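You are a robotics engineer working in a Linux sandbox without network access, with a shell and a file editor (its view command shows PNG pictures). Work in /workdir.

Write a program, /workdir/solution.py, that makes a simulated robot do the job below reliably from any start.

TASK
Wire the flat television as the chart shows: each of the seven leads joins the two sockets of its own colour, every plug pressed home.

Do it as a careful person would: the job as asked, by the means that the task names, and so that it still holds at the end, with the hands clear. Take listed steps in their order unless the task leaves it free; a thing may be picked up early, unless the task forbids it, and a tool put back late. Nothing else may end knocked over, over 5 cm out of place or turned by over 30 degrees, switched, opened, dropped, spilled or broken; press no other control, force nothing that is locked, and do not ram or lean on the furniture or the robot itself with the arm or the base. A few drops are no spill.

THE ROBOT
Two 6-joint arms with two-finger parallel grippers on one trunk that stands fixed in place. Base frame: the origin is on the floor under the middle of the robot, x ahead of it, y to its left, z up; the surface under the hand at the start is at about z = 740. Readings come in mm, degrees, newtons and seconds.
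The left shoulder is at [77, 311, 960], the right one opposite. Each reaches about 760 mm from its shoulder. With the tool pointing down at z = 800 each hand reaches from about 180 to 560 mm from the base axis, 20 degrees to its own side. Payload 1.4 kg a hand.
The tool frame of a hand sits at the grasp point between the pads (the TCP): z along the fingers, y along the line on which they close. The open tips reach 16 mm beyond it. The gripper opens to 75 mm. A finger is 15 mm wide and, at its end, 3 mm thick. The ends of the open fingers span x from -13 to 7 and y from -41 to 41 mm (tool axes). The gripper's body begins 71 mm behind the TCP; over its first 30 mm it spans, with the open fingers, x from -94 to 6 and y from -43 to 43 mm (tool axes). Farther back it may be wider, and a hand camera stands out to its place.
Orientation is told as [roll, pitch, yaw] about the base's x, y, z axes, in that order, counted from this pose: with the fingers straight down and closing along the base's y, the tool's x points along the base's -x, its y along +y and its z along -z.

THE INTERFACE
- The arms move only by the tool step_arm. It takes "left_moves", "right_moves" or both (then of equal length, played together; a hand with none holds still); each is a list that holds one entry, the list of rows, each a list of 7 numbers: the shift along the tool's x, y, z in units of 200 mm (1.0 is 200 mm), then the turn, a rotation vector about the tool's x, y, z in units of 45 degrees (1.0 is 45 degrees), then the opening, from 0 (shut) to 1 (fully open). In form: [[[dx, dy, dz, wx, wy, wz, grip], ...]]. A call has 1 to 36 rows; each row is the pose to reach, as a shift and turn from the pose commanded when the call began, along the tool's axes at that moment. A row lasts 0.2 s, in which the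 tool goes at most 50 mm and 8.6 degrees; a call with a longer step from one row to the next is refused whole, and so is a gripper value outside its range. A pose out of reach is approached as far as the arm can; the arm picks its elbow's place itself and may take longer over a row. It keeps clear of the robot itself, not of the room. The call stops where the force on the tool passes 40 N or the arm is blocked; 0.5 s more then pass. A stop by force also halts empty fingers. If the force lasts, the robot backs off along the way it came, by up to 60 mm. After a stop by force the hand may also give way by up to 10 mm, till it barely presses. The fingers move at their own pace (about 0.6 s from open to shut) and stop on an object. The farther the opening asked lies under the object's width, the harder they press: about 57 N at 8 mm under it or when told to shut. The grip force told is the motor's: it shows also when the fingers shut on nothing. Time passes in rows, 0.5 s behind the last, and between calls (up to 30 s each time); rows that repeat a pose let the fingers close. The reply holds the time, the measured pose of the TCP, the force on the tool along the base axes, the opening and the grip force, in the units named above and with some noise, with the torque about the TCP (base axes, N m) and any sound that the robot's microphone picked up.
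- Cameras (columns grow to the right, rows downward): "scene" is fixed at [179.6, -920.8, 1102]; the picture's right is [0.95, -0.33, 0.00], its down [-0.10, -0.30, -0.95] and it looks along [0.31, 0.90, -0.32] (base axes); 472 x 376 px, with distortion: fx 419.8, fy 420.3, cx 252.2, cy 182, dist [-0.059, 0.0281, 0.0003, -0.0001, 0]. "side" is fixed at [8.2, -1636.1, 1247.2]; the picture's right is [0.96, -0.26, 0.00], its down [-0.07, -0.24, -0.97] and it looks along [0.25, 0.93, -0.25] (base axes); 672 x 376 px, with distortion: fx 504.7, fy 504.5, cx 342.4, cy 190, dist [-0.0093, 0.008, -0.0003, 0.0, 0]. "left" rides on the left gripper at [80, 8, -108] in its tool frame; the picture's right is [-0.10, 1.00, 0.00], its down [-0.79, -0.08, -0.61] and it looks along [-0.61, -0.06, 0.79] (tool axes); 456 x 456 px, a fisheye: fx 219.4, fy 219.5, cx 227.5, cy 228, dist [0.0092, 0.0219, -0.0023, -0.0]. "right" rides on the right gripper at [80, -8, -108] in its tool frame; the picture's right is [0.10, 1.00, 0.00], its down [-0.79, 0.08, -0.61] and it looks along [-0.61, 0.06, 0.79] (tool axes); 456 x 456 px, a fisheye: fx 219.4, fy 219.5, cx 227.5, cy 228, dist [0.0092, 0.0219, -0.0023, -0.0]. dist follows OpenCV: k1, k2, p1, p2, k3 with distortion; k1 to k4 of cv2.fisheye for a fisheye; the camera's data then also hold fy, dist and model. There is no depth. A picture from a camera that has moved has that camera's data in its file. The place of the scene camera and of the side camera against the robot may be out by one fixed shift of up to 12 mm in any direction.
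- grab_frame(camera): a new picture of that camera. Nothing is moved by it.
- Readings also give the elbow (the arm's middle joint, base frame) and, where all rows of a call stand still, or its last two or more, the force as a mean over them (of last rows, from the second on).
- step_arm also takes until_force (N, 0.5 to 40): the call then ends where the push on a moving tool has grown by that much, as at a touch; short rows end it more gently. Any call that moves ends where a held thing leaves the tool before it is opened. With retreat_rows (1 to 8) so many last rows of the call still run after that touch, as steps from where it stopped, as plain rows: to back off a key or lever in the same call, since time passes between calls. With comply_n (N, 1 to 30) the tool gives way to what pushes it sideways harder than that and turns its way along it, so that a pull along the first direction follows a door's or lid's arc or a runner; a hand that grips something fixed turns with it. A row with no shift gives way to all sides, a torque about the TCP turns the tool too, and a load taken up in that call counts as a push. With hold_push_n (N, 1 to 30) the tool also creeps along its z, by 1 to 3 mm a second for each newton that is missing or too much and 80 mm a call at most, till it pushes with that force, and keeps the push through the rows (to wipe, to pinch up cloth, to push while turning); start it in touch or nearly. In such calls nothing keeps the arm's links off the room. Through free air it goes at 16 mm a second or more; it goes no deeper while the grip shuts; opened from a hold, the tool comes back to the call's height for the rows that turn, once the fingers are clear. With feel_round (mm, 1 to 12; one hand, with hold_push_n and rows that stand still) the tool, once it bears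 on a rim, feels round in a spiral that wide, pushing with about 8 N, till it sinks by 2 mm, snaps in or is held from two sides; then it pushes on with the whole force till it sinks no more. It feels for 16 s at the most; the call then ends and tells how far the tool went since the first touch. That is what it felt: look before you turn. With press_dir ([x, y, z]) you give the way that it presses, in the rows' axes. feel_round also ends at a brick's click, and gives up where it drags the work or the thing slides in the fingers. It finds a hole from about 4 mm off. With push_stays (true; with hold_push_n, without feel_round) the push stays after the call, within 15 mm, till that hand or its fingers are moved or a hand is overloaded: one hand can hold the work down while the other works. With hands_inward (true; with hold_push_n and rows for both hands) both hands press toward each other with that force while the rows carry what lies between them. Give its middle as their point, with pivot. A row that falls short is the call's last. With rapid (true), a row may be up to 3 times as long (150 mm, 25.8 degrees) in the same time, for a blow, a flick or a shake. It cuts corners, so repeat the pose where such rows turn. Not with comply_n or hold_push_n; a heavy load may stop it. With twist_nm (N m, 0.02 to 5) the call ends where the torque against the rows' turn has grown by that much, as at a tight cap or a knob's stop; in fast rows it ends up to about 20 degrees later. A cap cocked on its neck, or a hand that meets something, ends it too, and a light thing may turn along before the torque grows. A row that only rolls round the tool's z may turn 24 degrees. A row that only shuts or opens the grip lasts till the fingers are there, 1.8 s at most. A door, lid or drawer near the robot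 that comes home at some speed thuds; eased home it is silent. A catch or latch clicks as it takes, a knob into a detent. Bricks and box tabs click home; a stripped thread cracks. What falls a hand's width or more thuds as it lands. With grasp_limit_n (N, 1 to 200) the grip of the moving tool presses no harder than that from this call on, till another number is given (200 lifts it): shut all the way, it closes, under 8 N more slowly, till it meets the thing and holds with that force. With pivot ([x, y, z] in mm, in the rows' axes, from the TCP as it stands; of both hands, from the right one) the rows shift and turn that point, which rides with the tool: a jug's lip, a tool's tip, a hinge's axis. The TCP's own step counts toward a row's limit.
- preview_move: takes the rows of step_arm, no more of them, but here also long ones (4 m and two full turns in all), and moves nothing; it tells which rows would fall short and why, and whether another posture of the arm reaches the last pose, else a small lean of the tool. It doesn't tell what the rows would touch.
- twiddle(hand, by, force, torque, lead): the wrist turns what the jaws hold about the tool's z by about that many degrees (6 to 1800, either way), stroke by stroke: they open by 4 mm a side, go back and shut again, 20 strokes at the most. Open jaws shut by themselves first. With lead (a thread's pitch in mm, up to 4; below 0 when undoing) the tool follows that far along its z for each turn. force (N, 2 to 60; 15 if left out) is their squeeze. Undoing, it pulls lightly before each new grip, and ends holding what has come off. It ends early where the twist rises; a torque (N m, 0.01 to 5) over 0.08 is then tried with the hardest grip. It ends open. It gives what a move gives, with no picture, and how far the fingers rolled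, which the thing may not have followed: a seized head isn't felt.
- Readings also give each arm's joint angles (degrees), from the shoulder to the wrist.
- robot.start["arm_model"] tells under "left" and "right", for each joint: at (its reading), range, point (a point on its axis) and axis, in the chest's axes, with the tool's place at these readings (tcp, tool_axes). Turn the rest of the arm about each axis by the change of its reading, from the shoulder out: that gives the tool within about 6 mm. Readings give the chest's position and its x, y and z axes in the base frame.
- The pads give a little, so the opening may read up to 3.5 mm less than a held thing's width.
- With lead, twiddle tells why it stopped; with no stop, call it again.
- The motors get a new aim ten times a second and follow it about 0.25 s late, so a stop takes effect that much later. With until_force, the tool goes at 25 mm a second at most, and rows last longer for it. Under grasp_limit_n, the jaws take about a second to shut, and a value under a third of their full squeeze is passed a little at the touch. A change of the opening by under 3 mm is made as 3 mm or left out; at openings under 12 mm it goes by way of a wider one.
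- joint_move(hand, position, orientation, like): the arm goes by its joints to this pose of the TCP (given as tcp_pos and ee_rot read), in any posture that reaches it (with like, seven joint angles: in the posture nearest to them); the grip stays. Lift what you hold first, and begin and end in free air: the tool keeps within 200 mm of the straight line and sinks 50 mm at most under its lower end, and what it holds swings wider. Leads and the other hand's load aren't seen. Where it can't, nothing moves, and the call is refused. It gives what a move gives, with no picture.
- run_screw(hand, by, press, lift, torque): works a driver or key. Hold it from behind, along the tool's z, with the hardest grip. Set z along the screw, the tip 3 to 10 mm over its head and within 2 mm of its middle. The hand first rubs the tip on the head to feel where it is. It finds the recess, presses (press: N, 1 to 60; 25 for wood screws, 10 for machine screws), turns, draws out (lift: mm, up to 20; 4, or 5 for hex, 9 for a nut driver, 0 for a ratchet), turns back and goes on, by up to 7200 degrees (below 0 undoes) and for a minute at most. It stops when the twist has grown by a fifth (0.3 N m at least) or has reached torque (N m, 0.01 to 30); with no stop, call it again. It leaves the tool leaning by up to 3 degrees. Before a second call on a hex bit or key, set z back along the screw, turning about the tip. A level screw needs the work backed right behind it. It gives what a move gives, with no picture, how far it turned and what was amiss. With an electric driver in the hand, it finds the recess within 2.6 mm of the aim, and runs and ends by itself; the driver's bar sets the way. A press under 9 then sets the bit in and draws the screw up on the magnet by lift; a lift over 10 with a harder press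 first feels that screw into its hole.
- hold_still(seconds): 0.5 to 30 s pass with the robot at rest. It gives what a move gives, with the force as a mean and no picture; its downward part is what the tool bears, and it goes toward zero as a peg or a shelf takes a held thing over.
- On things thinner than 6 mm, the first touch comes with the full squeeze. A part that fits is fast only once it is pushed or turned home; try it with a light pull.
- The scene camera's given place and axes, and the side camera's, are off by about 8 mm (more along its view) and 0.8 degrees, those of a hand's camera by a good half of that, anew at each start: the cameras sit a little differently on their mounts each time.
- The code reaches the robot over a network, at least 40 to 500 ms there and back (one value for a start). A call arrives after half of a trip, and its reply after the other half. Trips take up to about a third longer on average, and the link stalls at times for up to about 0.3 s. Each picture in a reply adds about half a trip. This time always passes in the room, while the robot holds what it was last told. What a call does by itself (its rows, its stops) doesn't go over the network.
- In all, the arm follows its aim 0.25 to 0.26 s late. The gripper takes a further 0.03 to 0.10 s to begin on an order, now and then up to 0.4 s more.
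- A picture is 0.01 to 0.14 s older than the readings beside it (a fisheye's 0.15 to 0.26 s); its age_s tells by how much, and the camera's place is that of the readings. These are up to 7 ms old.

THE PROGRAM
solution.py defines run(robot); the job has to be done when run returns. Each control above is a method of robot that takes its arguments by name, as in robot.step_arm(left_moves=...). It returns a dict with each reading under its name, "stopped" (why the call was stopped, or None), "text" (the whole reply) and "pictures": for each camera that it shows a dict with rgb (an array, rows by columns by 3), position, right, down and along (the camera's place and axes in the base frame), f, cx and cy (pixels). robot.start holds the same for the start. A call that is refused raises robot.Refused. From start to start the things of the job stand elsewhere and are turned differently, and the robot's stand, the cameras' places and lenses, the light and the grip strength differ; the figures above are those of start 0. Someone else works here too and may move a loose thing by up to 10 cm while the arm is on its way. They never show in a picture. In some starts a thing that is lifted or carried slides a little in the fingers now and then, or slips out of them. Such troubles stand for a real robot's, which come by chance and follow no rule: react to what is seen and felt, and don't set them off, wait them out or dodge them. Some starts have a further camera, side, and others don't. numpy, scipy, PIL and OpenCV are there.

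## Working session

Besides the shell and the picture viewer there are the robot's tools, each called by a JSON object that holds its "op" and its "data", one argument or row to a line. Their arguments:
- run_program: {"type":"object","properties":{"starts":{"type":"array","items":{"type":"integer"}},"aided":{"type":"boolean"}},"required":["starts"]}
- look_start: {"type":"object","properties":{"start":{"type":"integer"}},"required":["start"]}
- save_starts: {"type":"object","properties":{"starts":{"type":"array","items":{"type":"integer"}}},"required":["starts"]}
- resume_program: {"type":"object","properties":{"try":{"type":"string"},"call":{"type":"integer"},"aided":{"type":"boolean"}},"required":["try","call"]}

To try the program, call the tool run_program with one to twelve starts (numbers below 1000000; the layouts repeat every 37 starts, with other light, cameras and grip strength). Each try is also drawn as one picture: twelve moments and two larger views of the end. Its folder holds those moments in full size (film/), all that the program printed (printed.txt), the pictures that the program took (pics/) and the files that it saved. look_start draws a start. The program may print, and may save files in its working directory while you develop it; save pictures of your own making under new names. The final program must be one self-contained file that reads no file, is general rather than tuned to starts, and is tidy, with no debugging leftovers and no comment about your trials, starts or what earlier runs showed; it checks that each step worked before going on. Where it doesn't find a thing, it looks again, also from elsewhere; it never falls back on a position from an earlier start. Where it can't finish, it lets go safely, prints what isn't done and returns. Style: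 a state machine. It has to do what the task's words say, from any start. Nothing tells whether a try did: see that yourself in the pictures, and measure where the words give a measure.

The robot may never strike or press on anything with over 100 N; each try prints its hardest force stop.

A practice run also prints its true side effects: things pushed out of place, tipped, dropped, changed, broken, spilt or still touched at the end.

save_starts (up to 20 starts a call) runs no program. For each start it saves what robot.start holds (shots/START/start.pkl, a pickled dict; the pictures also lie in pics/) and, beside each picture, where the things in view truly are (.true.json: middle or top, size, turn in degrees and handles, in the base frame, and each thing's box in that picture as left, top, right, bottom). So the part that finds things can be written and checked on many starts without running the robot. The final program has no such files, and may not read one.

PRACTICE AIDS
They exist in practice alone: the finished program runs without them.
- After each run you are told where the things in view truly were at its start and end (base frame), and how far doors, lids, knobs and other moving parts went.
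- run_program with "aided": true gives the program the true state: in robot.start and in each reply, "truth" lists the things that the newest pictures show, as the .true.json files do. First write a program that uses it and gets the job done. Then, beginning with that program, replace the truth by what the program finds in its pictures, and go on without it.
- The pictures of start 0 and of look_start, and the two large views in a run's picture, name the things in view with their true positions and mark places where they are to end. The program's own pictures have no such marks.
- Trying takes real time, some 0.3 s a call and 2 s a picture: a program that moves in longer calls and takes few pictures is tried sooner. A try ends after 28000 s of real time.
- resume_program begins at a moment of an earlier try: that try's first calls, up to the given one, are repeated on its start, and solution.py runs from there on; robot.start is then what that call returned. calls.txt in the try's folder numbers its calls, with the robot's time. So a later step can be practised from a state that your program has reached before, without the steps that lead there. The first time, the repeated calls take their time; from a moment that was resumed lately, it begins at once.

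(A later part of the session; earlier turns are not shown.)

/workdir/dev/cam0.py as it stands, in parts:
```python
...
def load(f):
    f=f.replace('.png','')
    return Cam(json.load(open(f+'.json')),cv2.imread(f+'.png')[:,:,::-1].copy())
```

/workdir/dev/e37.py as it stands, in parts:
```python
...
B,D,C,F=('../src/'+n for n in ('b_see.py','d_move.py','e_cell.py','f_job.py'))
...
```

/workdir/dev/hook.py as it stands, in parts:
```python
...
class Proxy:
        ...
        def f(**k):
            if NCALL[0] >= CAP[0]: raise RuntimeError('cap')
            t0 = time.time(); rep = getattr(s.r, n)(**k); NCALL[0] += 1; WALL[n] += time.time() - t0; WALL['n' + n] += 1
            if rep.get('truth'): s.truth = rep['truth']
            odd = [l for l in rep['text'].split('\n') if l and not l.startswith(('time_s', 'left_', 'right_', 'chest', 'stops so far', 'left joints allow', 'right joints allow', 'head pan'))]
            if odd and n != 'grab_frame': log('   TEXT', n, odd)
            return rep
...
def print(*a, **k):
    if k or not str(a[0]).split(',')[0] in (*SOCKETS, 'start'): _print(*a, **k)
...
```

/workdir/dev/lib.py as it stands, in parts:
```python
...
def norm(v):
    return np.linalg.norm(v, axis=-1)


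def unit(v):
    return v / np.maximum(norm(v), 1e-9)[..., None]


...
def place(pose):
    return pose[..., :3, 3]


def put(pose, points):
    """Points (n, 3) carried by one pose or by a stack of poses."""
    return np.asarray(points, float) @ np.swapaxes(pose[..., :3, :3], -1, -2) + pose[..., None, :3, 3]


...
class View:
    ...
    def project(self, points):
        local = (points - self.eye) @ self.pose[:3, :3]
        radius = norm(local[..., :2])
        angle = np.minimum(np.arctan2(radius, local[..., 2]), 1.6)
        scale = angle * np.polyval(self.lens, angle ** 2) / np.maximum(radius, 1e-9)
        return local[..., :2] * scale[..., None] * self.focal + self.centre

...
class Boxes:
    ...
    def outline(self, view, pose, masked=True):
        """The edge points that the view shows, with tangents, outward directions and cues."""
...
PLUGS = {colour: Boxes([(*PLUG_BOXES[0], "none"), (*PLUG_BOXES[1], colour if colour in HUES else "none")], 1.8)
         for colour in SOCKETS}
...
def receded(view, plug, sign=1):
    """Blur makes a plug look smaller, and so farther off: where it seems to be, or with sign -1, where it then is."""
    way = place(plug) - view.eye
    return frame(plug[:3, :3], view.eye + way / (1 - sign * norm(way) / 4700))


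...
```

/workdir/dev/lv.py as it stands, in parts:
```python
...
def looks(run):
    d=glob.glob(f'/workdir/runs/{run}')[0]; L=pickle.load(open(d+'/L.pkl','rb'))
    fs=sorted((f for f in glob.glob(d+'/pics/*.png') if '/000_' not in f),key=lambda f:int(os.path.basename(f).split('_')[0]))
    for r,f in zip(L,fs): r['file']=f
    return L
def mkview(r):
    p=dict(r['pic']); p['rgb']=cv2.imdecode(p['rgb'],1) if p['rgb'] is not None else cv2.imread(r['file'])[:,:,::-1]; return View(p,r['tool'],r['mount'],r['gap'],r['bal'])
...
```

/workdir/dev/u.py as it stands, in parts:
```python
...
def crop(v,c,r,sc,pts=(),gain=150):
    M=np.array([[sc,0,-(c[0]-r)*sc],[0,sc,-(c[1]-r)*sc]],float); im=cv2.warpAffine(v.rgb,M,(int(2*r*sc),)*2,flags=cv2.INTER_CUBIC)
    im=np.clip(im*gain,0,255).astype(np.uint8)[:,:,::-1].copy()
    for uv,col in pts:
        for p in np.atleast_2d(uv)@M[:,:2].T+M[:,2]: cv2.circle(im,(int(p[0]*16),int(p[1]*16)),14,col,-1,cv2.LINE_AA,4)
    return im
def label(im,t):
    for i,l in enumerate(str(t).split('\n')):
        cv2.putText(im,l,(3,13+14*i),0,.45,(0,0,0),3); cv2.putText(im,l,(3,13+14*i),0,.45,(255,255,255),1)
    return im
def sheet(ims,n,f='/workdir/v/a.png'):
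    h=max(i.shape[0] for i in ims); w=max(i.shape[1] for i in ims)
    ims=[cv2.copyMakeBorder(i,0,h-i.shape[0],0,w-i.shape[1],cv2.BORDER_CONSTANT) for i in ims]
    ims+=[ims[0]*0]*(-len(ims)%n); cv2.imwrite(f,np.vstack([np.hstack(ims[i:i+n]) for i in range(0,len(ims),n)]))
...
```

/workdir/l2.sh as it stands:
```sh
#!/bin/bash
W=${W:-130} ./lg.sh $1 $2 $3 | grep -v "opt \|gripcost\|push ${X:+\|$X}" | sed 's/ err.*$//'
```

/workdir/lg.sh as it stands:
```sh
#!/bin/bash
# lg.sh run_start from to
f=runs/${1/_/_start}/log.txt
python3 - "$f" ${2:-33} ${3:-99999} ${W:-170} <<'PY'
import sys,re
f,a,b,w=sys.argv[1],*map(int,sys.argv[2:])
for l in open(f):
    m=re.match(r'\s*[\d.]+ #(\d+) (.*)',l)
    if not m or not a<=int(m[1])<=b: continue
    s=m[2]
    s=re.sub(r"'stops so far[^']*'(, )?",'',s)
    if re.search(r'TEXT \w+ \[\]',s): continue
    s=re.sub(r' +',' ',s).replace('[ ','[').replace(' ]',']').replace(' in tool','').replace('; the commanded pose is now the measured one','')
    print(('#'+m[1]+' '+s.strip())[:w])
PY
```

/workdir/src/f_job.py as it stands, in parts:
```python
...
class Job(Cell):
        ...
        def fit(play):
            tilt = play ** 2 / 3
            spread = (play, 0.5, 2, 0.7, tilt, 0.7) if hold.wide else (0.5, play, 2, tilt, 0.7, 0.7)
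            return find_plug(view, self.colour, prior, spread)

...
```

```bash
cd /workdir && sed -n 330,698p src/b_see.py; R=30 S=300 N=4 python dev/lv.py 042_1:344-365
```

```text
    pose, _ = view.search(TV_COARSE.probes(view, guess, 12), guess, spread, edge_weight=0)
    return track_tv(view, pose, 6, 2.0)


def track_tv(view, prior, slack, tilt):
    """The television's pose near a prior that may be off by a shift and by a turn about the camera."""
    spread = np.array([slack] * 3 + [tilt] * 3)
    pose, _ = view.search(TV_WHOLE.probes(view, prior, 4, 220, masked=True), prior, spread, view.pose, 1500, 0.3)
    pose, _ = view.search(TV_FINE.probes(view, pose, 2, 220, masked=True), pose, spread / 3, view.pose, 900, 0.5)
    return view.fit(TV_SHARP.outline, pose, pose, [10, 10, 10, 3, 3, 3], (3, 3, 2, 2, 1.5))


# A plug's frame lies in the middle of its body: z points to the tongue, x across its 13 mm, y across its 16 mm.
PLUG_TIP, PLUG_BACK, SEAT_HEIGHT = 17.0, 10.0, 10.0
PLUG_BOXES = (((0, 0, 13.5), (6.1, 12.1, 7.1)), ((0, 0, 0), (12.9, 16, 20)))
PLUG_RODS = ((2.85, -10, -14.4), (1.6, -14.4, -24))
PLUGS = {colour: Boxes([(*PLUG_BOXES[0], "none"), (*PLUG_BOXES[1], colour if colour in HUES else "none")], 1.8)
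         for colour in SOCKETS}
PLUG_SKETCH = Boxes([(*box, "dark") for box in (*PLUG_BOXES, ((0, 0, -18), (3, 3, 16)))], 3.5)
OPPONENT = unit(np.array([(1, 1, 1), (1, -1, 0), (1, 1, -2.0)]))


def roll_between(a, b):
    """How far plug b is turned about its axis against plug a; half a turn makes no difference."""
    return (heading((inv(a) @ b)[..., :3, 0]) + 90) % 180 - 90


def plug_faces(eye):
    """The corners of the eight faces that a plug turns to an eye: tongue, body, then boot and cable."""
    faces, square, across = [], np.array([(1, 1), (1, -1), (-1, -1), (-1, 1)]), unit(np.cross(Z, eye))
    for middle, size in PLUG_BOXES:
        for axis, side in enumerate(np.where(eye > middle, 1, -1)):
            faces.append(middle + np.roll(np.c_[np.full(4, side), square * [1, side]], axis, 1) * size / 2)
    for radius, near, far in PLUG_RODS:
        faces.append(np.outer([near, far, far, near], Z) + np.outer(square[:, 0] * radius, across))
    return np.vstack(faces)


class PlugPatch:
    """The part of a picture round a plug, to be matched by a drawing of that plug."""

    def __init__(self, view, colour, pose):
        uv = view.project(put(pose, [(x, y, z) for x in (-9, 9) for y in (-9, 9) for z in (-21, 18)]))
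        limit = np.array(view.rgb.shape[1::-1])
        self.corner = np.clip(uv.min(0) - 9, 0, limit - 20).astype(int)
        end = np.clip(uv.max(0) + 9, self.corner + 20, np.minimum(limit, self.corner + 120)).astype(int)
        box = np.s_[self.corner[1]:end[1], self.corner[0]:end[0]]
        self.view, self.shape = view, view.rgb[box].shape[:2]
        self.image = view.rgb[box].reshape(-1, 3) @ OPPONENT.T
        self.free = cv2.erode(view.free[box], np.ones((3, 3))).ravel()
        self.cue = view.cues[box][..., CUES.index(colour)].ravel()
        self.pixels = np.indices(self.shape)[::-1].reshape(2, -1).astype(np.float32)
        middle, front = view.project(put(pose, [0 * Z, PLUG_BACK * Z])) - self.corner
        along = np.clip((self.pixels.T - middle) @ unit(front - middle) / (norm(front - middle) + 3), -1.2, 1.2)
        self.shading = np.c_[along, along ** 2 - 0.3]

    def blur(self, flat, width=1.05):
        image = np.ascontiguousarray(flat.reshape(*self.shape, -1), np.float32)
        return cv2.GaussianBlur(image, (0, 0), width).reshape(len(flat), -1)

    def draw(self, poses):
        """For each pose and face, the share of each pixel that the face covers."""
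        eye = put(inv(poses[0]), [self.view.eye])[0]
        corners = self.view.project(put(poses, plug_faces(eye))).reshape(-1, 8, 4, 2) - self.corner
        normal = (unit(np.roll(corners, -1, -2) - corners)[..., ::-1] * [-1, 1]).astype(np.float32)
        inside = np.clip(normal @ self.pixels - (normal * corners).sum(-1, keepdims=True).astype(np.float32), -0.5, 0.5)
        cover, rest = np.maximum(inside[:, :, :2] + inside[:, :, 2:], 0).prod(2), 1
        for part in np.argsort([10 - eye[2], 0, eye[2] + 10]):
            cover[:, 3 * part:3 * part + 3] *= rest
            rest = rest - cover[:, 3 * part:3 * part + 3].sum(1, keepdims=True)
        return cover

    def improve(self, pose, prior, spread):
        """One step towards the pose whose drawing matches best; returns it and the mismatch before the step."""
        nudge = np.array([0.2, 0.2, 0.2, 1, 1, 1])
        covers = self.draw(pose @ twist(np.vstack([np.zeros(6), np.diag(nudge)])))
        faces = self.blur(covers[0].T)
        through = 1 - faces.sum(1, keepdims=True)

        # What lies behind the plug is guessed from the pixels round it, and trusted as far as these are alike.
        sums = ramp(through, 0.96, 1) * np.c_[self.image, self.image ** 2, np.ones(len(faces))]
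        sums = self.blur(sums, 2) + 0.01 * self.blur(sums, 6) + 1e-4 * sums.mean(0) + 1e-9
        behind, squares = np.split(sums[:, :6] / sums[:, 6:], 2, 1)
        base = np.average(self.image, 0, faces[:, 3:6].sum(1) ** 4 * self.free * (0.05 + self.cue) + 1e-6)
        noise = np.square((0.03 + 0.05 * norm(base)) * np.array([1, 0.6, 0.6]))
        variance = noise + 3 * through ** 2 * np.maximum(squares - behind ** 2, 0)

        # Each face has one shade of the body's colour, or of grey; the light may fade along the plug.
        wanted, weight = self.image - through * behind, self.free[:, None] / variance
        shades = tints = np.array([base[0] * X] * 3 + [base] * 5) + 1e-3 * X
        ridge, light = np.array([0.5, 10, 10]) / noise, np.ones((len(faces), 1))
        for _ in range(3):
            lit = faces * light
            weighted = lit.T * weight.T[:, None]
            normal = weighted @ lit + ridge[:, None, None] * np.eye(8)
            usual = np.c_[tints[:, 0], tints[:, 1:] * np.maximum(shades[:, :1] / tints[:, :1], 0.1)]
            shades = np.linalg.solve(normal, weighted @ wanted.T[..., None] + (ridge * usual).T[..., None])[..., 0].T
            plain = faces @ shades
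            trust = weight * plain * (1 - through) ** 8
            fade = np.linalg.solve(self.shading.T * (trust * plain).sum(1) @ self.shading + 2000 * np.eye(2),
                                   self.shading.T @ (trust * (wanted - plain)).sum(1))
            light = 1 + self.shading @ fade[:, None]
            residual = wanted - light * plain
            misfit = (residual ** 2 / variance).sum(1) / 4
            weight = (self.free / (1 + misfit))[:, None] / variance

        change = (covers[1:] - covers[0]) / nudge[:, None, None].astype(np.float32)
        slope = self.blur((np.c_[shades, np.ones(8)].T.astype(np.float32) @ change).T).reshape(-1, 4, 6)
        slope = np.swapaxes(slope[:, :3] * light[..., None] - slope[:, 3:] * behind[..., None], 0, 1)
        slope = slope - lit @ np.linalg.solve(normal, weighted @ slope)
        pull = np.swapaxes(slope * weight.T[..., None], 1, 2) / 2
        away, stiffness = untwist(inv(prior) @ pose), 1 / np.square(spread)
        step = np.linalg.solve((pull @ slope).sum(0) + np.diag(stiffness),
                               1.5 * (pull @ residual.T[..., None]).sum(0)[:, 0] - stiffness * away)
        mismatch = (self.free @ (np.log1p(misfit) + np.log(variance / noise).sum(1) / 8)
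                    + (ridge * np.square(shades - usual)).sum() / 4 + 2 * np.square(away) @ stiffness)
        return pose @ twist(step), mismatch


def spaced(spread, step, most=np.inf):
    count = int(min(1.7 * spread, most) / step + 0.5)
    return step * np.arange(-count, count + 1)


class PlugScan:
    """Rates sketches of a plug, slid over a picture, by the run of the edges and by the colour inside."""
    INSIDE, RIM = np.array([(x, y, z) for x in (-4, 4) for y in (-5, 5) for z in (-7, -2, 2, 7)], float), 150

    def __init__(self, view, colour):
        if colour in HUES:
            tint = view.cues[..., CUES.index(colour)] - 0.7
        else:
            tint = -view.cues[..., :len(HUES)].max(-1) - ramp(view.cues[..., CUES.index("dark")], 0.7, 1)
        maps = np.moveaxis(np.dstack([view.grain, tint]) * view.free, -1, 0)
        self.view, self.maps = view, np.pad(maps, ((0, 0), (self.RIM,) * 2, (self.RIM,) * 2))

    def rate(self, pose, slides=np.zeros((1, 2), int)):
        points, tangent, _, _ = PLUG_SKETCH.outline(self.view, pose, False)
        uv = self.view.project(put(pose, np.vstack([points, self.INSIDE])))
        run = heading(self.view.project(put(pose, points + tangent)) - uv[:len(points)])
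        grain = np.round(run * GRAINS / 180) % GRAINS
        u, v = np.clip(uv + 0.5, 0, np.array(self.view.rgb.shape[1::-1]) - 1).astype(int).T + self.RIM
        spots = np.ravel_multi_index((np.r_[grain, [GRAINS] * len(self.INSIDE)].astype(int), v, u), self.maps.shape)
        group = np.r_[np.abs(tangent[:, 2]), [2] * len(self.INSIDE)] == np.arange(3)[:, None]
        weights = (group / np.maximum(group.sum(1, keepdims=True), 1)).astype(np.float32)
        across, along, tint = weights @ self.maps.take(spots[:, None] + slides @ [1, self.maps.shape[2]])
        return np.sqrt(np.maximum(across, 0.02) * np.maximum(along, 0.02)) + 0.6 * tint

    def search(self, prior, spread):
        """The pose of the best sketch among many of different sizes and turns."""
        view, width, swing = self.view, spread[:3].max(), spread[3:5].max()
        distance, way, middle = norm(place(prior) - view.eye), unit(place(prior) - view.eye), view.project(place(prior))
        scale = width * view.focal[0] / distance
        slides = np.stack(np.meshgrid(*[spaced(1.6 * scale, 2, self.RIM - 2)] * 2), -1).reshape(-1, 2)
        best = -np.inf, prior
        for roll, depth, tilt in product(spaced(spread[5], 26, 85), spaced(width, 0.09 * distance), spaced(swing, 9)):
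            rot = (turn(way, tilt) @ prior @ turn(Z, roll))[:3, :3]
            score = self.rate(frame(rot, place(prior) + depth * way), slides)
            oddness = np.square([roll / spread[5], depth / width, tilt / swing]).sum()
            score -= 0.01 * (np.square(norm(slides) / scale) + oddness)
            if score.max() > best[0]:
                ray = view.ray(middle + slides[score.argmax()])
                best = score.max(), frame(rot, view.eye + (distance + depth) * ray)
        return best[1]


def receded(view, plug, sign=1):
    """Blur makes a plug look smaller, and so farther off: where it seems to be, or with sign -1, where it then is."""
    way = place(plug) - view.eye
    return frame(plug[:3, :3], view.eye + way / (1 - sign * norm(way) / 4700))


def find_plug(view, colour, prior, spread):
    """A plug's pose near a prior (spread: along and about the plug's axes), and how well it fits (0 to 1)."""
    model, spread = PLUGS[colour], np.array(spread, float)
    pose = prior = receded(view, prior)
    scan = PlugScan(view, colour) if spread[:3].max() > 3 else None
    if scan:
        pose = scan.search(prior, spread)
    patch, guesses = PlugPatch(view, colour, pose), [pose]
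    pose = pose @ turn(Z, roll_between(pose, prior))
    depths = (-8, 0, 8) if spread[:3].max() > 8 else (-4, 0, 4)
    for roll in np.arange(-90, 90, 18.0):
        for depth in depths if abs(roll) < 2.5 * spread[5] else ():
            start = shift(depth * unit(place(pose) - view.eye)) @ pose @ turn(Z, roll)
            guess, _ = view.fit(model.outline, start, prior @ turn(Z, roll), np.minimum(spread, 12), (4, 3, 2, 1.5))
            if all(norm(untwist(inv(other) @ guess) / np.repeat([1.5, 5], 3)) > 1 for other in guesses):
                guesses.append(guess)
    for keep, steps in ((4, 1), (2, 3), (1, 3), (1, 4)):
        ranked = []
        for guess in guesses:
            for _ in range(steps):
                guess, mismatch = patch.improve(guess, prior, spread)
            ranked.append((mismatch, guess))
        guesses = [guess for _, guess in sorted(ranked, key=lambda entry: entry[0])[:keep]]
    found = view.fit(model.outline, guesses[0], guesses[0], np.full(6, 0.05), (1.5,))[1]
    return receded(view, guesses[0], -1), (found + scan.rate(guesses[0])[0]) / 2 if scan else found


def axis_plane(view, plug):
    """The normal of the plane in which a picture shows a plug's axis to lie."""
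    return unit(np.cross(place(plug) - view.eye, plug[:3, 2]))


def rate_plugged(view, colour, socket):
    """How much a picture shows a plug home in this socket: about 1 if so, below 0 if the dark slot lies open.

    It is None if the socket is not in plain view.
    """
    lines = np.array([[(x, y, 0) for y in (-3.5, 0, 3.5)] for x in (0, -6.5, 6.5)])
    uv = view.project(put(socket, lines[:, None] + np.array([*product((-1.5, 0, 1.5), (-1.5, 0, 1.5), [0])])[:, None]))
    if not view.sees(uv).all() or norm(place(socket) - view.eye) > 350:
        return None
    slot, *rims = sample(view.rgb, uv).max(-1).mean(-1)
    plug, _ = find_plug(view, colour, socket @ shift(SEAT_HEIGHT * Z) @ DOWN, (1, 1, 1, 2, 2, 2))
    likeness = PlugScan(view, colour).rate(receded(view, plug))[0] + 0.2 * (colour == "white")
    return likeness / 0.55 - ramp((slot / np.minimum(*rims)).min(), 0.65, 0.45)


def is_wound(view, colour):
    """Whether a cable of this colour runs across the side of a finger that faces the hand's camera."""
    z = np.arange(-10, -57, -1.0)
    y = view.gap / 2 + np.outer((0.3, 0.5, 0.7), np.interp(-z, -FINGER[4:, 2], FINGER[4:, 1]))
    lines = np.stack(np.broadcast_arrays(6, [y, -y], z), -1)
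    return sample(view.cues, view.project(put(view.tool, lines)), CUES.index(colour)).max(-1).min(-1).max() > 0.6


def fit_offsets(sightings, tv):
    """Each arm's joint offsets and the television's pose, from (hand, joints, television in the tool's frame)."""
    def residuals(x):
        errors = [untwist(inv(tv_guess(*x[:3]) @ inv(seen)) @ forward(hand, q + x[3:].reshape(2, 6)[HANDS.index(hand)]))
                  for hand, q, seen in sightings]
        return np.r_[(errors / np.repeat([1.5, 0.4], 3)).ravel(), x[3:] / np.tile([2, 0.8, 0.8, 2.5, 2, 2], 2)]

    x = least_squares(residuals, np.r_[place(tv)[:2], heading(tv[:3, 0]), np.zeros(12)], loss="soft_l1").x
    return dict(zip(HANDS, x[3:].reshape(2, 6))), tv_guess(*x[:3])


# ---------------------------------------------------------------- leads lying about

LEAD_LENGTH = {"brown": 221, "orange": 242, "blue": 243, "white": 245, "green": 243, "red": 256, "yellow": 256}
TRACE_STEP = 7.0


def level(angle):
    """Level unit vectors with these headings."""
    angle = np.radians(angle)
    return np.stack([np.cos(angle), np.sin(angle), np.zeros_like(angle)], -1)


def colour_at(view, colour, points):
    uv = view.project(points)
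    return sample(view.cues, uv, CUES.index(colour)) * view.sees(uv)


def plug_likeness(view, colour, points):
    """How much a plug of this colour seems to lie at each point."""
    ring = level(np.arange(0, 360, 30.0))
    core, edge, around = (points[..., None, :] + radius * ring for radius in (4, 11, 24))
    likeness = np.sort(colour_at(view, colour, core), -1)[..., 2:].mean(-1)
    likeness -= np.sort(colour_at(view, colour, around), -1)[..., 9]
    if colour in ("orange", "brown"):
        chroma = np.ptp(sample(view.rgb, view.project(np.concatenate([core, edge], -2))), axis=-1).max(-1)
        chroma /= np.median(sample(view.rgb, view.project(around))[..., 1], -1) + 0.05
        likeness *= ramp(chroma, *((0.5, 0.7) if colour == "orange" else (0.7, 0.5)))
    return ramp(likeness, 0, 0.2 if colour == "white" else 0.6)


def cable_likeness(view, colour, points, across):
    """How much a cable of this colour seems to run through each point."""
    if colour == "brown":
        # So thin, brown shows little hue; but no other cable is both warmer and less red than the ground.
        uv = view.project(points + np.multiply.outer([0, 6, -6], across))
        on, *beside = np.log(sample(view.rgb, uv) + 0.05)
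        red, green, blue = np.moveaxis(on - beside, -1, 0)
        ridge = np.minimum(red - blue, 0.25 * (red - blue) - red) / 0.1
        ridge *= ramp(red - green - 1.2 * (green - blue), 0.2, 0.05)
        return np.tanh(np.maximum(ridge, 0)).mean(0) ** 2 * view.sees(uv[0])
    offsets = (0, 5, -5, 11, -11) if colour == "white" else (0, 5, -5)
    on, *beside = colour_at(view, colour, points + np.multiply.outer(offsets, across))
    return np.tanh(np.maximum(on - np.sort(beside, 0)[len(beside) // 2], 0) / (0.1 if colour == "white" else 0.3))


def flat_ground(points):
    return points * [1, 1, 0] + TABLE_Z * Z


def trace_cable(view, colour, plug, whole, ground):
    """The likeliest course of a cable that leaves this plug, whole or a stretch, and its score (0 to 1)."""
    angle = np.arange(0, 360, 4.0)
    paths, score = np.tile(plug - 5 * Z, (len(angle), 1, 1)), np.zeros(len(angle))
    steps = round((LEAD_LENGTH[colour] - 5 if whole else 90) / TRACE_STEP)
    for step in range(steps):
        bends = np.array([-16, -7, 0, 7, 16]) if step > 1 else np.zeros(1)
        angle, score = (angle[:, None] + bends).ravel(), (score[:, None] - (bends / 35) ** 2).ravel()
        paths = np.repeat(paths, len(bends), 0)
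        head = ground(paths[:, -1] + TRACE_STEP * level(angle)) + 4 * Z
        paths = np.concatenate([paths, head[:, None]], 1)
        if 1 < step < steps - 2:
            score += cable_likeness(view, colour, head, level(angle + 90))
            order = np.argsort(-score)
            _, first = np.unique(np.round(np.c_[head[:, :2] / 1.2, angle / 8])[order], axis=0, return_index=True)
            keep = order[np.sort(first)[:250]]
            paths, angle, score = paths[keep], angle[keep], score[keep]
    score = score / (steps - 4)
    if whole:
        ends = paths[:, -1, None] + 5 * Z + level(angle)[:, None] * [[-7], [0], [7]]
        score *= 0.7 + 0.3 * plug_likeness(view, colour, ends).max(1)
    return paths[np.argmax(score)], score.max()


def find_lead(view, colour, allowed, ground=flat_ground, whole=True, decoys=()):
    """A lying lead's course from a plug on, and its score.

    allowed(points) tells where it may lie, and ground(points) sets points down on what lies under them.
    It starts in plain view and within an arm's reach, and not at one of the decoys, which proved to be something else.
    """
    grid = np.stack(np.meshgrid(np.arange(130, 800, 3.0), np.arange(-700, 740, 3.0), 0, indexing="ij"), -1)
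    grid = ground(grid[:, :, 0]) + 9 * Z
    smooth = ndimage.uniform_filter(colour_at(view, colour, grid), 3)
    spots = grid[(smooth > ndimage.uniform_filter(smooth, 13) + 0.06) & allowed(grid) & (norm(grid - view.eye) < 600)]
    likeness = plug_likeness(view, colour, spots) * (np.hypot(spots[:, 0] - 60, np.abs(spots[:, 1]) - 300) < 590)
    for decoy in decoys:
        likeness = likeness * (norm(spots - decoy) > 25)
    best = None, 0.0
    for _ in range(5):
        if likeness.max(initial=0) < 0.3 or best[1] > 0.9:
            break
        near = norm(spots - spots[np.argmax(likeness)])
        plug = np.average(spots[near < 16], 0, likeness[near < 16] ** 3)
        path, score = trace_cable(view, colour, plug, whole, ground)
        score *= (0.6 + 0.4 * likeness.max()) * (0.7 + 0.3 * allowed(path).mean() if whole else 1)
        best = max(best, (path, score), key=lambda found: found[1])
        likeness = likeness * (near > 20)
    return best


def lying_plug(path, yaw=0, pitch=0):
    """The pose of the plug at the start of a lead's course, if it lies on a narrow face, turned aside and down."""
    return shift(path[0] + 4 * Z) @ turn(Z, heading(path[0] - path[4]) + yaw) @ turn(Y, 90 + pitch) @ turn(Z, 90)


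def find_lying_plug(view, colour, path):
    """That plug's pose and fit in a picture from close by; a kinked cable may have turned it any way."""
    plug, score = find_plug(view, colour, lying_plug(path), (4, 4, 4, 5, 8, 45))
    for pitch, yaw in product((0, 45), (0, 72, -72, 144, -144)):
        if score < 0.6:
            other, fit = find_plug(view, colour, lying_plug(path, yaw, pitch), (7, 7, 7, 22, 22, 60))
            plug, score = max((plug, score), (other, fit - 0.15), key=lambda found: found[1])
    return plug, score


def at_height(view, plug, height):
    """One picture hardly shows how far off a plug is: the plug moved a little along the line of sight, to a height."""
    way = unit(place(plug) - view.eye)
    return shift(way * np.clip(height - plug[2, 3], -4, 4) / way[2]) @ plug


def clutter(view, colour, points):
    """How much of other leads lies at each point of the table."""
    uv = view.project(points)
    cues = sample(view.cues, uv)
    others = [i for i, name in enumerate(HUES) if HUES[name] != HUES.get(colour)]
    white = cues[..., CUES.index("white")]
    white = ramp(white - np.median(white), 0.1, 0.25) * (colour != "white")
    foreign = cues[..., CUES.index(colour)] < 0.5 + (colour == "white")
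    return np.maximum(cues[..., others].max(-1) * foreign, white) * view.sees(uv)
```

View /workdir/v/a.png

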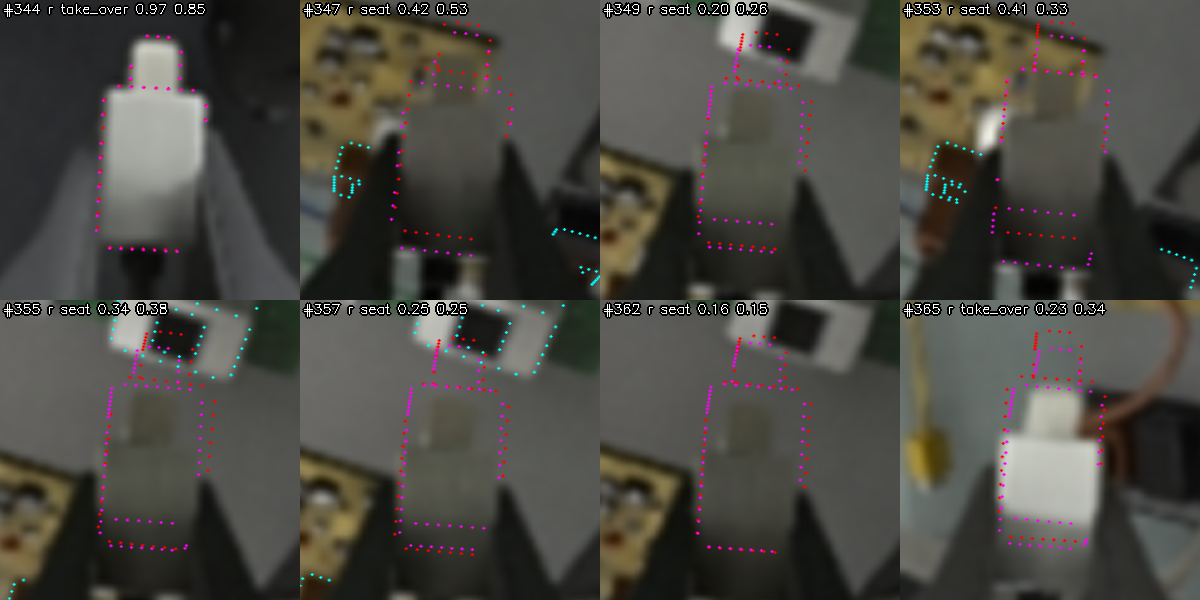

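```bash
cd /workdir && sed -n 278,286p src/f_job.py; ls runs | cut -c1-3 | uniq -c | tail -12 | tr '\n' ' '; nproc; cat dev/u.py | head -30; cat > dev/g1.py <<'E'
from lv import *
from multiprocessing import Pool
def job(run):
    out=[]
    try: L=looks(run)
    except Exception as e: return out
    for r in L:
        F=[f for f in r['fits'] if f[0]=='plug']
        if r['state']!='seat' or not F: continue
        v=mkview(r); _,col,prior,spread,pose,fo=F[0]
        p=receded(v,prior); f0=v.fit(PLUGS[col].outline,p,p,np.full(6,0.05),(1.5,))[1]
        way=unit(place(prior)-v.eye); d=place(pose-prior); lat=norm(d-way*(d@way))
        alt=F[1] if len(F)>1 else None
        out.append((run,r['n'],col,f0,fo,lat,alt[5] if alt else 0, norm(place(alt[4]-prior)) if alt else 0))
    return out
if __name__=='__main__':
    runs=[os.path.basename(d) for d in sorted(glob.glob('/workdir/runs/0[34]*')) if os.path.exists(d+'/L.pkl') and os.path.basename(d)>='035']
    R=sum(Pool(os.cpu_count()).map(job,runs),[]); pickle.dump(R,open('/workdir/dev/g1.pkl','wb')); print(len(runs),len(R))
E
cd dev && time python g1.py
```

```text
    def measure_grasp(self, hand, view, doubt):
        """Find how the plug sits in the fingers; returns whether it was made out.

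        Its distance from the camera and its tilt show poorly, so they only change as far as they are in doubt.
        """
        hold = self.holds[hand]
        prior = view.tool @ hold.squared(hold.wide).plug

      2 031      10 032       1 033      12 034      12 035      12 036       1 037       1 038       1 039      12 040      12 041       6 042 2
import sys,pickle,json,glob,os,time; sys.path.insert(0,'/workdir/dev')
from lib import *
np.set_printoptions(precision=2,suppress=True,linewidth=220)
def tool_of(r,h): return frame(Rotation.from_euler('xyz',r[h+'_ee_rot'],degrees=True).as_matrix(),r[h+'_tcp_pos'])@DOWN
def cam_of(p):
    u,_,v=np.linalg.svd(np.array([p['right'],p['down'],p['along']],float).T); return frame(u@v,p['position'])
def start(s): return pickle.load(open(f'/workdir/shots/{s}/start.pkl','rb'))
def nominal(h):
    s=SIDE[h]; u,_,v=np.linalg.svd(np.array([[-.0975*s,.995,0],[-.787,-.077*s,-.612],[-.609,-.06*s,.791]]).T); return frame(u@v,[80,8*s,-108])
def crop(v,c,r,sc,pts=(),gain=150):
    M=np.array([[sc,0,-(c[0]-r)*sc],[0,sc,-(c[1]-r)*sc]],float); im=cv2.warpAffine(v.rgb,M,(int(2*r*sc),)*2,flags=cv2.INTER_CUBIC)
    im=np.clip(im*gain,0,255).astype(np.uint8)[:,:,::-1].copy()
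    for uv,col in pts:
        for p in np.atleast_2d(uv)@M[:,:2].T+M[:,2]: cv2.circle(im,(int(p[0]*16),int(p[1]*16)),14,col,-1,cv2.LINE_AA,4)
    return im
def label(im,t):
    for i,l in enumerate(str(t).split('\n')):
        cv2.putText(im,l,(3,13+14*i),0,.45,(0,0,0),3); cv2.putText(im,l,(3,13+14*i),0,.45,(255,255,255),1)
    return im
def sheet(ims,n,f='/workdir/v/a.png'):
    h=max(i.shape[0] for i in ims); w=max(i.shape[1] for i in ims)
    ims=[cv2.copyMakeBorder(i,0,h-i.shape[0],0,w-i.shape[1],cv2.BORDER_CONSTANT) for i in ims]
    ims+=[ims[0]*0]*(-len(ims)%n); cv2.imwrite(f,np.vstack([np.hstack(ims[i:i+n]) for i in range(0,len(ims),n)]))
def loadpic(f):
    f=f.replace('.png',''); d=json.load(open(f+'.json')); d['rgb']=cv2.imread(f+'.png')[:,:,::-1].copy(); return d
def table_colour(p,tool,h):
    v=View(p,tool,nominal(h),75,np.ones(3)); px=v.rgb[v.free[...,0]>0]; r=px[:,0]/(px[:,1]+1); b=px[:,2]/(px[:,1]+1)
    px=px[(r>.85)&(r<1.1)&(b>.83)&(b<1.08)]; px=px[px[:,1]>np.percentile(px[:,1],60)]; return np.median(px,0)/TABLE_TINT
_m={}
def startview(s,h):
44 2268
real	0m35.668s
user	1m0.156s
sys	0m5.280s
```

```bash
cd /workdir/dev && python - <<'E'
import pickle,numpy as np
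R=pickle.load(open('g1.pkl','rb'))
for w in (True,False):
    S=[r for r in R if (r[2]=='white')==w]; a=np.array([r[3:6] for r in S])
    print('white' if w else 'other',len(S),'f0',np.percentile(a[:,0],[1,5,25,50]).round(2),'fo',np.percentile(a[:,1],[1,5,25,50]).round(2),'lat',np.percentile(a[:,2],[50,90,95,99]).round(1))
for r in R:
    if r[5]>1.3 or r[4]<0.42: print(r[0][:3]+r[0][9:].rjust(3,'_'),r[1],r[2][:3],'f0 %.2f fo %.2f lat %.1f alt %.2f %.1f'%r[3:])
E
```

```text
white 308 f0 [0.28 0.38 0.55 0.66] fo [0.28 0.43 0.56 0.66] lat [0.3 0.9 1.6 3.7]
other 1960 f0 [0.37 0.5  0.68 0.76] fo [0.44 0.58 0.69 0.77] lat [0.2 0.5 0.6 1. ]
035_16 163 whi f0 0.50 fo 0.28 lat 6.3 alt 0.50 10.2
035_38 88 red f0 0.49 fo 0.34 lat 0.5 alt 0.00 0.0
035_38 162 bro f0 0.45 fo 0.54 lat 1.3 alt 0.00 0.0
035_39 178 whi f0 0.66 fo 0.60 lat 1.9 alt 0.00 0.0
035_44 205 whi f0 0.47 fo 0.52 lat 1.5 alt 0.00 0.0
036_40 228 whi f0 0.29 fo 0.35 lat 1.5 alt 0.00 0.0
036_40 232 whi f0 0.42 fo 0.41 lat 1.8 alt 0.00 0.0
036_40 237 whi f0 0.40 fo 0.40 lat 2.4 alt 0.34 3.5
036_42 751 bro f0 0.50 fo 0.39 lat 0.3 alt 0.00 0.0
036_45 392 ora f0 0.47 fo 0.27 lat 1.2 alt 0.44 8.6
036_45 829 red f0 0.28 fo 0.47 lat 1.3 alt 0.00 0.0
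036_45 838 red f0 0.33 fo 0.38 lat 0.3 alt 0.00 0.0
036_45 841 red f0 0.45 fo 0.41 lat 0.3 alt 0.00 0.0
036_45 845 red f0 0.50 fo 0.40 lat 0.5 alt 0.00 0.0
036_48 565 whi f0 0.39 fo 0.49 lat 1.8 alt 0.00 0.0
036_53 404 blu f0 0.45 fo 0.36 lat 0.7 alt 0.00 0.0
036_53 413 blu f0 0.30 fo 0.75 lat 1.3 alt 0.00 0.0
036_53 423 blu f0 0.48 fo 0.41 lat 0.2 alt 0.00 0.0
036_54 476 whi f0 0.50 fo 0.43 lat 3.7 alt 0.62 17.0
036_54 1018 whi f0 0.47 fo 0.36 lat 1.4 alt 0.00 0.0
036_54 1020 whi f0 0.28 fo 0.34 lat 2.1 alt 0.35 18.1
040_45 344 ora f0 0.42 fo 0.41 lat 0.4 alt 0.00 0.0
040_45 374 ora f0 0.54 fo 0.38 lat 0.3 alt 0.00 0.0
040_45 379 ora f0 0.29 fo 0.31 lat 0.4 alt 0.00 0.0
040_45 411 ora f0 0.57 fo 0.32 lat 0.6 alt 0.00 0.0
040_45 416 ora f0 0.31 fo 0.30 lat 0.6 alt 0.00 0.0
040_45 423 ora f0 0.42 fo 0.39 lat 0.8 alt 0.00 0.0
040_45 444 ora f0 0.35 fo 0.39 lat 0.7 alt 0.00 0.0
040_45 452 ora f0 0.40 fo 0.40 lat 1.1 alt 0.00 0.0
040_45 472 ora f0 0.43 fo 0.27 lat 0.7 alt 0.59 1.2
040_51 245 whi f0 0.47 fo 0.58 lat 1.6 alt 0.00 0.0
040_51 283 whi f0 0.49 fo 0.37 lat 0.1 alt 0.00 0.0
040_54 603 red f0 0.73 fo 0.32 lat 1.2 alt 0.00 0.0
040_85 482 ora f0 0.29 fo 0.62 lat 1.7 alt 0.00 0.0
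040_88 279 whi f0 0.65 fo 0.51 lat 1.6 alt 0.00 0.0
040_88 281 whi f0 0.31 fo 0.36 lat 1.7 alt 0.00 0.0
042__1 347 whi f0 0.56 fo 0.42 lat 3.3 alt 0.53 6.9
042__1 349 whi f0 0.36 fo 0.20 lat 3.8 alt 0.26 13.2
042__1 353 whi f0 0.42 fo 0.41 lat 2.1 alt 0.33 4.0
042__1 355 whi f0 0.27 fo 0.34 lat 2.2 alt 0.38 15.0
042__1 357 whi f0 0.20 fo 0.25 lat 0.3 alt 0.25 13.0
042__1 362 whi f0 0.25 fo 0.16 lat 1.3 alt 0.15 9.2
042__2 172 whi f0 0.63 fo 0.38 lat 2.0 alt 0.66 5.8
042__2 174 whi f0 0.57 fo 0.47 lat 1.6 alt 0.00 0.0
042__3 291 whi f0 0.35 fo 0.59 lat 4.9 alt 0.45 2.3
```

```bash
cd /workdir && ./l2.sh 042_2 166 200 | head -50; R=30 S=300 N=4 python dev/lv.py 042_2:168-196
```

```text
#167 plug l 0.72 [2. 0.8 14.5] 49 87 d [0.8 2.3 0.2 0.1 -1. -3.1]
#167 plug l 0.70 [-1.2 0.6 19.7] 50 87 d [0.6 8.3 1.4 1.1 -0. -3.4]
#167 SEAT white left ('left', ('white', 0), -90, False) {'left': (49, 3, 'n')}
#170 plug l 0.50 [2.4 -0.2 14.9] 49 88 d [-0.2 0. 0.6 0. -3.4 -1.6]
#170 tip [0.5 0.3 44.1] h 44.4 rot [10.3 14. -2.1]
#172 plug l 0.38 [3.9 -0.5 16.3] 49 88 d [-0.5 -0. 2. 0. -2.8 -2.2]
#172 plug l 0.66 [-0.8 -0.2 19.7] 51 88 d [-0.2 5.8 0.7 2.8 -0.5 -1.9]
#172 tip [-1.7 4.6 9.3] h 8.4 rot [14.9 16.5 -0.9]
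#174 plug l 0.47 [-0.2 -1.3 20.3] 51 88 d [-1.3 -0. 0.9 -0. -2.8 -1.8]
#174 tip [-5.1 1. 7.1] h 4.6 rot [9.7 14.2 -1.3]
#176 ENTER [-5. 2.6 0.5] (14.0, -12.0) [-5. -32.5 -20.5] False
#179 plug l 0.69 [-0.4 0. 20.1] 51 90 d [0. 0. -0.4 -0. -0.8 -0.4]
#179 tip [-4.7 4.7 10.6] h 8.3 rot [13.6 14. -3.2]
#182 plug l 0.53 [-0.7 0. 19.9] 51 -89 d [0. 0. -0.3 -0. 0.4 1.4]
#182 tip [-5.9 2. -0.1] h -3.0 rot [12.8 14.4 -3.4]
#184 plug l 0.43 [-0.7 0.2 19.9] 51 -90 d [0.2 -0. 0. -0. -0.2 0.4]
#184 tip [-10.4 -2.4 9.9] h 4.9 rot [10.7 14.1 -0.7]
#186 plug l 0.70 [-0.4 -0.2 20.1] 51 90 d [-0.2 -0. 0.3 0. -0.4 -0.4]
#186 tip [-3.4 2.3 9.3] h 7.6 rot [12. 13.8 -0.7]
#187 CHAOS stop
#187 SETBACK chaos
#187 RECOVER white left {'left': (51, 1, 'n')}
#188 rise lag [7.3 6.8]
#188 TAKE_OVER white right -90 ('left', ('white', 0), -90, False) {'left': (51, 1, 'n')}
#188 pass 0.02 [352. -3. 958.] [-46. 42. 107.] [112. 50. 114.]
#190 plug l 0.26 [3. -1.6 24.7] 51 -89 d [-1.6 1.5 5.5 -0. -2.7 0.9]
#190 plug l 0.47 [-4. -0.2 29.1] 26 88 d [-0.2 9.3 2.8 -25. -1.6 -2.1]
#192 hands 1.63 skew [0. 0. 0.] -> [-2.8 0.6 -0.9] giver [32.6 12. 82.6]
#193 CHAOS stop
#193 SETBACK chaos
#193 RECOVER white right {'left': (26, -9, 'n')}
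#194 TAKE_OVER white right -90 ('left', ('white', 0), -90, False) {'left': (26, -9, 'n')}
#194 pass 0.00 [395. 6. 927.] [-32. 48. 121.] [108. 49. 125.]
#196 plug l 0.50 [-5.9 -1.8 30.9] 26 -90 d [-1.8 2.4 0.8 -0. 1.2 0.1]
#196 plug l 0.43 [-12.7 -3.1 39.3] 14 -89 d [-3.1 12.3 5.3 -12.5 -1.9 0.8]
#198 hands 1.68 skew [0. 0. 0.] -> [-3.3 -0.1 -0.8] giver [43.8 9.7 59.1]
#198 SETBACK the plug is out of reach
#198 RECOVER white right {'left': (26, -10, 'n')}
#199 TAKE_OVER white right -90 ('left', ('white', 0), -90, True) {'left': (26, -10, 'n')}
#199 pass 0.00 [398. -22. 940.] [-34. 51. 121.] [100. 48. 120.]
```

View /workdir/v/a.png

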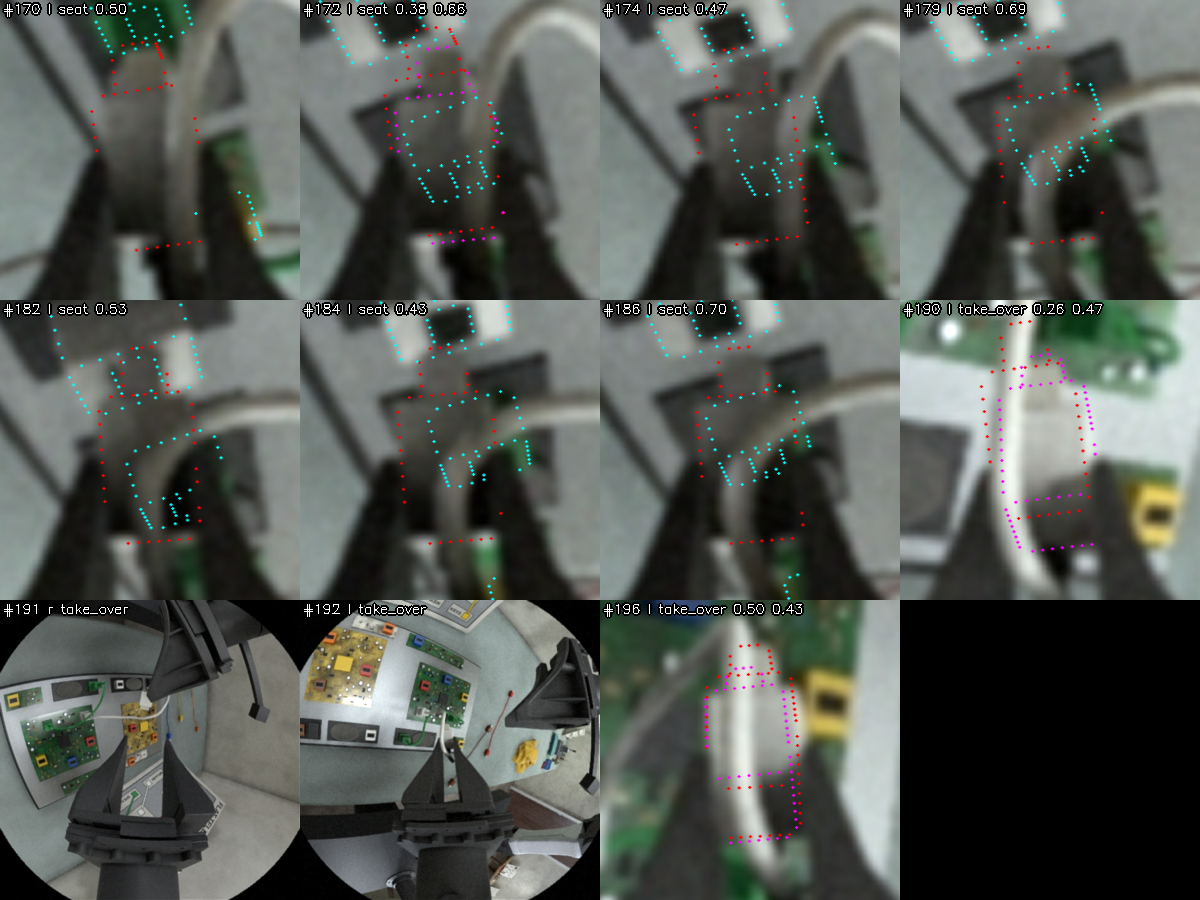

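```bash
cd /workdir/dev && cat > g1.py <<'E'
from lv import *
from multiprocessing import Pool
def lateral(v,a,b):
    way=unit(place(b)-v.eye); d=place(a-b); return norm(d-way*(d@way)), d@way
def job(run):
    out=[]
    try: L=looks(run)
    except Exception as e: return out
    for r in L:
        F=[f for f in r['fits'] if f[0]=='plug']
        if not F or 0.5 not in F[0][3][:2] or r['state']=='inspect': continue
        v=mkview(r); _,col,prior,spread,pose,fo=F[0]; doubt=spread[0] if spread[1]==0.5 else spread[1]
        if doubt>=1: continue
        p=receded(v,prior); f0=v.fit(PLUGS[col].outline,p,p,np.full(6,0.05),(1.5,))[1]
        alt=F[1] if len(F)>1 else None
        out.append((run,r['n'],col,doubt,f0,(fo,*lateral(v,pose,prior)),(alt[5],*lateral(v,alt[4],prior)) if alt else None))
    return out
if __name__=='__main__':
    runs=[os.path.basename(d) for d in sorted(glob.glob('/workdir/runs/0[34]*')) if os.path.exists(d+'/L.pkl') and os.path.basename(d)>='035']
    R=sum(Pool(os.cpu_count()).map(job,runs),[]); pickle.dump(R,open('/workdir/dev/g1.pkl','wb')); print(len(runs),len(R))
E
python g1.py; cat > g2.py <<'E'
import pickle,numpy as np,sys
R=pickle.load(open('g1.pkl','rb')); ch=[]
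for run,n,col,doubt,f0,a,b in R:
    old=a; 
    if b and b[0]>a[0]+.04+(b[2]/25)**2: old=b
    keep = f0 > old[0]+0.1-0.08*min(old[1],2.5)
    if keep and old[1]>1.0: ch.append((run,n)); print(run[:3]+run[9:].rjust(3,'_'),n,col[:3],doubt,'f0 %.2f -> %.2f lat %.1f far %.1f'%(f0,*old), 'alt'*(old is b))
print(len(R),len(ch)); pickle.dump(ch,open('g2.pkl','wb'))
E
python g2.py
```

```text
44 3674
035_16 163 whi 0.05 f0 0.50 -> 0.50 lat 4.9 far 8.9 alt
035_16 166 whi 0.7 f0 0.32 -> 0.39 lat 3.2 far -0.7 
035_39 178 whi 0.05 f0 0.66 -> 0.60 lat 1.9 far 0.3 
035_41 349 whi 0.7 f0 0.52 -> 0.26 lat 2.6 far 3.0 
035_44 189 whi 0.7 f0 0.62 -> 0.57 lat 1.1 far 6.6 alt
035_44 203 whi 0.05 f0 0.76 -> 0.69 lat 1.1 far -0.1 
035_47 288 yel 0.7 f0 0.52 -> 0.61 lat 3.7 far 1.2 
035_50 111 whi 0.7 f0 0.62 -> 0.60 lat 1.0 far -0.6 
036_40 232 whi 0.05 f0 0.42 -> 0.41 lat 1.8 far -0.2 
036_40 237 whi 0.05 f0 0.40 -> 0.40 lat 2.4 far 0.2 
036_42 180 whi 0.7 f0 0.62 -> 0.49 lat 1.6 far -0.6 
036_42 201 whi 0.05 f0 0.67 -> 0.52 lat 1.0 far 0.1 
036_42 227 whi 0.7 f0 0.48 -> 0.42 lat 1.0 far -0.5 
036_45 392 ora 0.05 f0 0.47 -> 0.44 lat 1.8 far 8.4 alt
036_48 510 whi 0.7 f0 0.70 -> 0.60 lat 1.2 far 1.3 
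036_51 380 gre 0.7 f0 0.88 -> 0.58 lat 1.1 far 1.0 
036_51 394 gre 0.05 f0 0.79 -> 0.71 lat 1.1 far -0.0 
036_54 476 whi 0.05 f0 0.50 -> 0.43 lat 3.7 far 1.0 
036_54 1018 whi 0.05 f0 0.47 -> 0.36 lat 1.4 far 0.1 
036_54 1020 whi 0.05 f0 0.28 -> 0.34 lat 2.1 far -0.1 
036_54 1023 whi 0.7 f0 0.29 -> 0.27 lat 1.8 far 1.9 
036_54 1046 whi 0.7 f0 0.29 -> 0.23 lat 1.9 far 2.0 
036_56 720 ora 0.05 f0 0.80 -> 0.54 lat 1.1 far -0.0 
040_51 103 red 0.05 f0 0.91 -> 0.63 lat 1.0 far -0.0 
040_54 603 red 0.05 f0 0.73 -> 0.32 lat 1.2 far 0.1 
040_76 251 whi 0.7 f0 0.84 -> 0.77 lat 1.3 far 0.9 
040_88 279 whi 0.05 f0 0.65 -> 0.51 lat 1.6 far 0.2 
040_91 571 whi 0.7 f0 0.64 -> 0.47 lat 1.4 far 2.3 
042__1 280 whi 0.7 f0 0.73 -> 0.25 lat 2.6 far 2.2 
042__1 347 whi 0.05 f0 0.56 -> 0.42 lat 3.3 far 0.3 
042__1 349 whi 0.05 f0 0.36 -> 0.20 lat 3.8 far 0.5 
042__1 353 whi 0.05 f0 0.42 -> 0.41 lat 2.1 far 0.2 
042__1 355 whi 0.05 f0 0.27 -> 0.34 lat 2.2 far 0.3 
042__1 362 whi 0.05 f0 0.25 -> 0.16 lat 1.3 far 0.2 
042__2 174 whi 0.05 f0 0.57 -> 0.47 lat 1.6 far 0.2 
042__2 227 whi 0.7 f0 0.43 -> 0.23 lat 1.4 far 2.4 
3674 36
```

```bash
cd /workdir/dev && cat > g3.py <<'E'
from lv import *
ims=[]; C={}
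ch=pickle.load(open('g2.pkl','rb'))
for run,n in ch:
    if run[:3]=='042' and n!=280 or (run[:3],n) in (('035',166),('036',1023),('036',1046)): continue
    if run not in C: C[run]=looks(run)
    r=[r for r in C[run] if r['n']==n][0]; v=mkview(r); F=[f for f in r['fits'] if f[0]=='plug']
    _,col,prior,spread,pose,fo=F[0]
    if len(F)>1 and F[1][5]>fo+.04 and n!=476 and n!=1020: pose=F[1][4]
    pts=[(v.project(put(receded(v,p),PLUGS[col].outline(v,p)[0])),c) for p,c in ((prior,(0,255,0)),(pose,(0,0,255)))]
    ims.append(label(crop(v,v.project(put(prior,[(0,0,3)]))[0],27,4,pts),f'{run[:3]}{run[9:]} {n}'))
sheet(ims,7)
E
python g3.py
```

```text
(no output)
```

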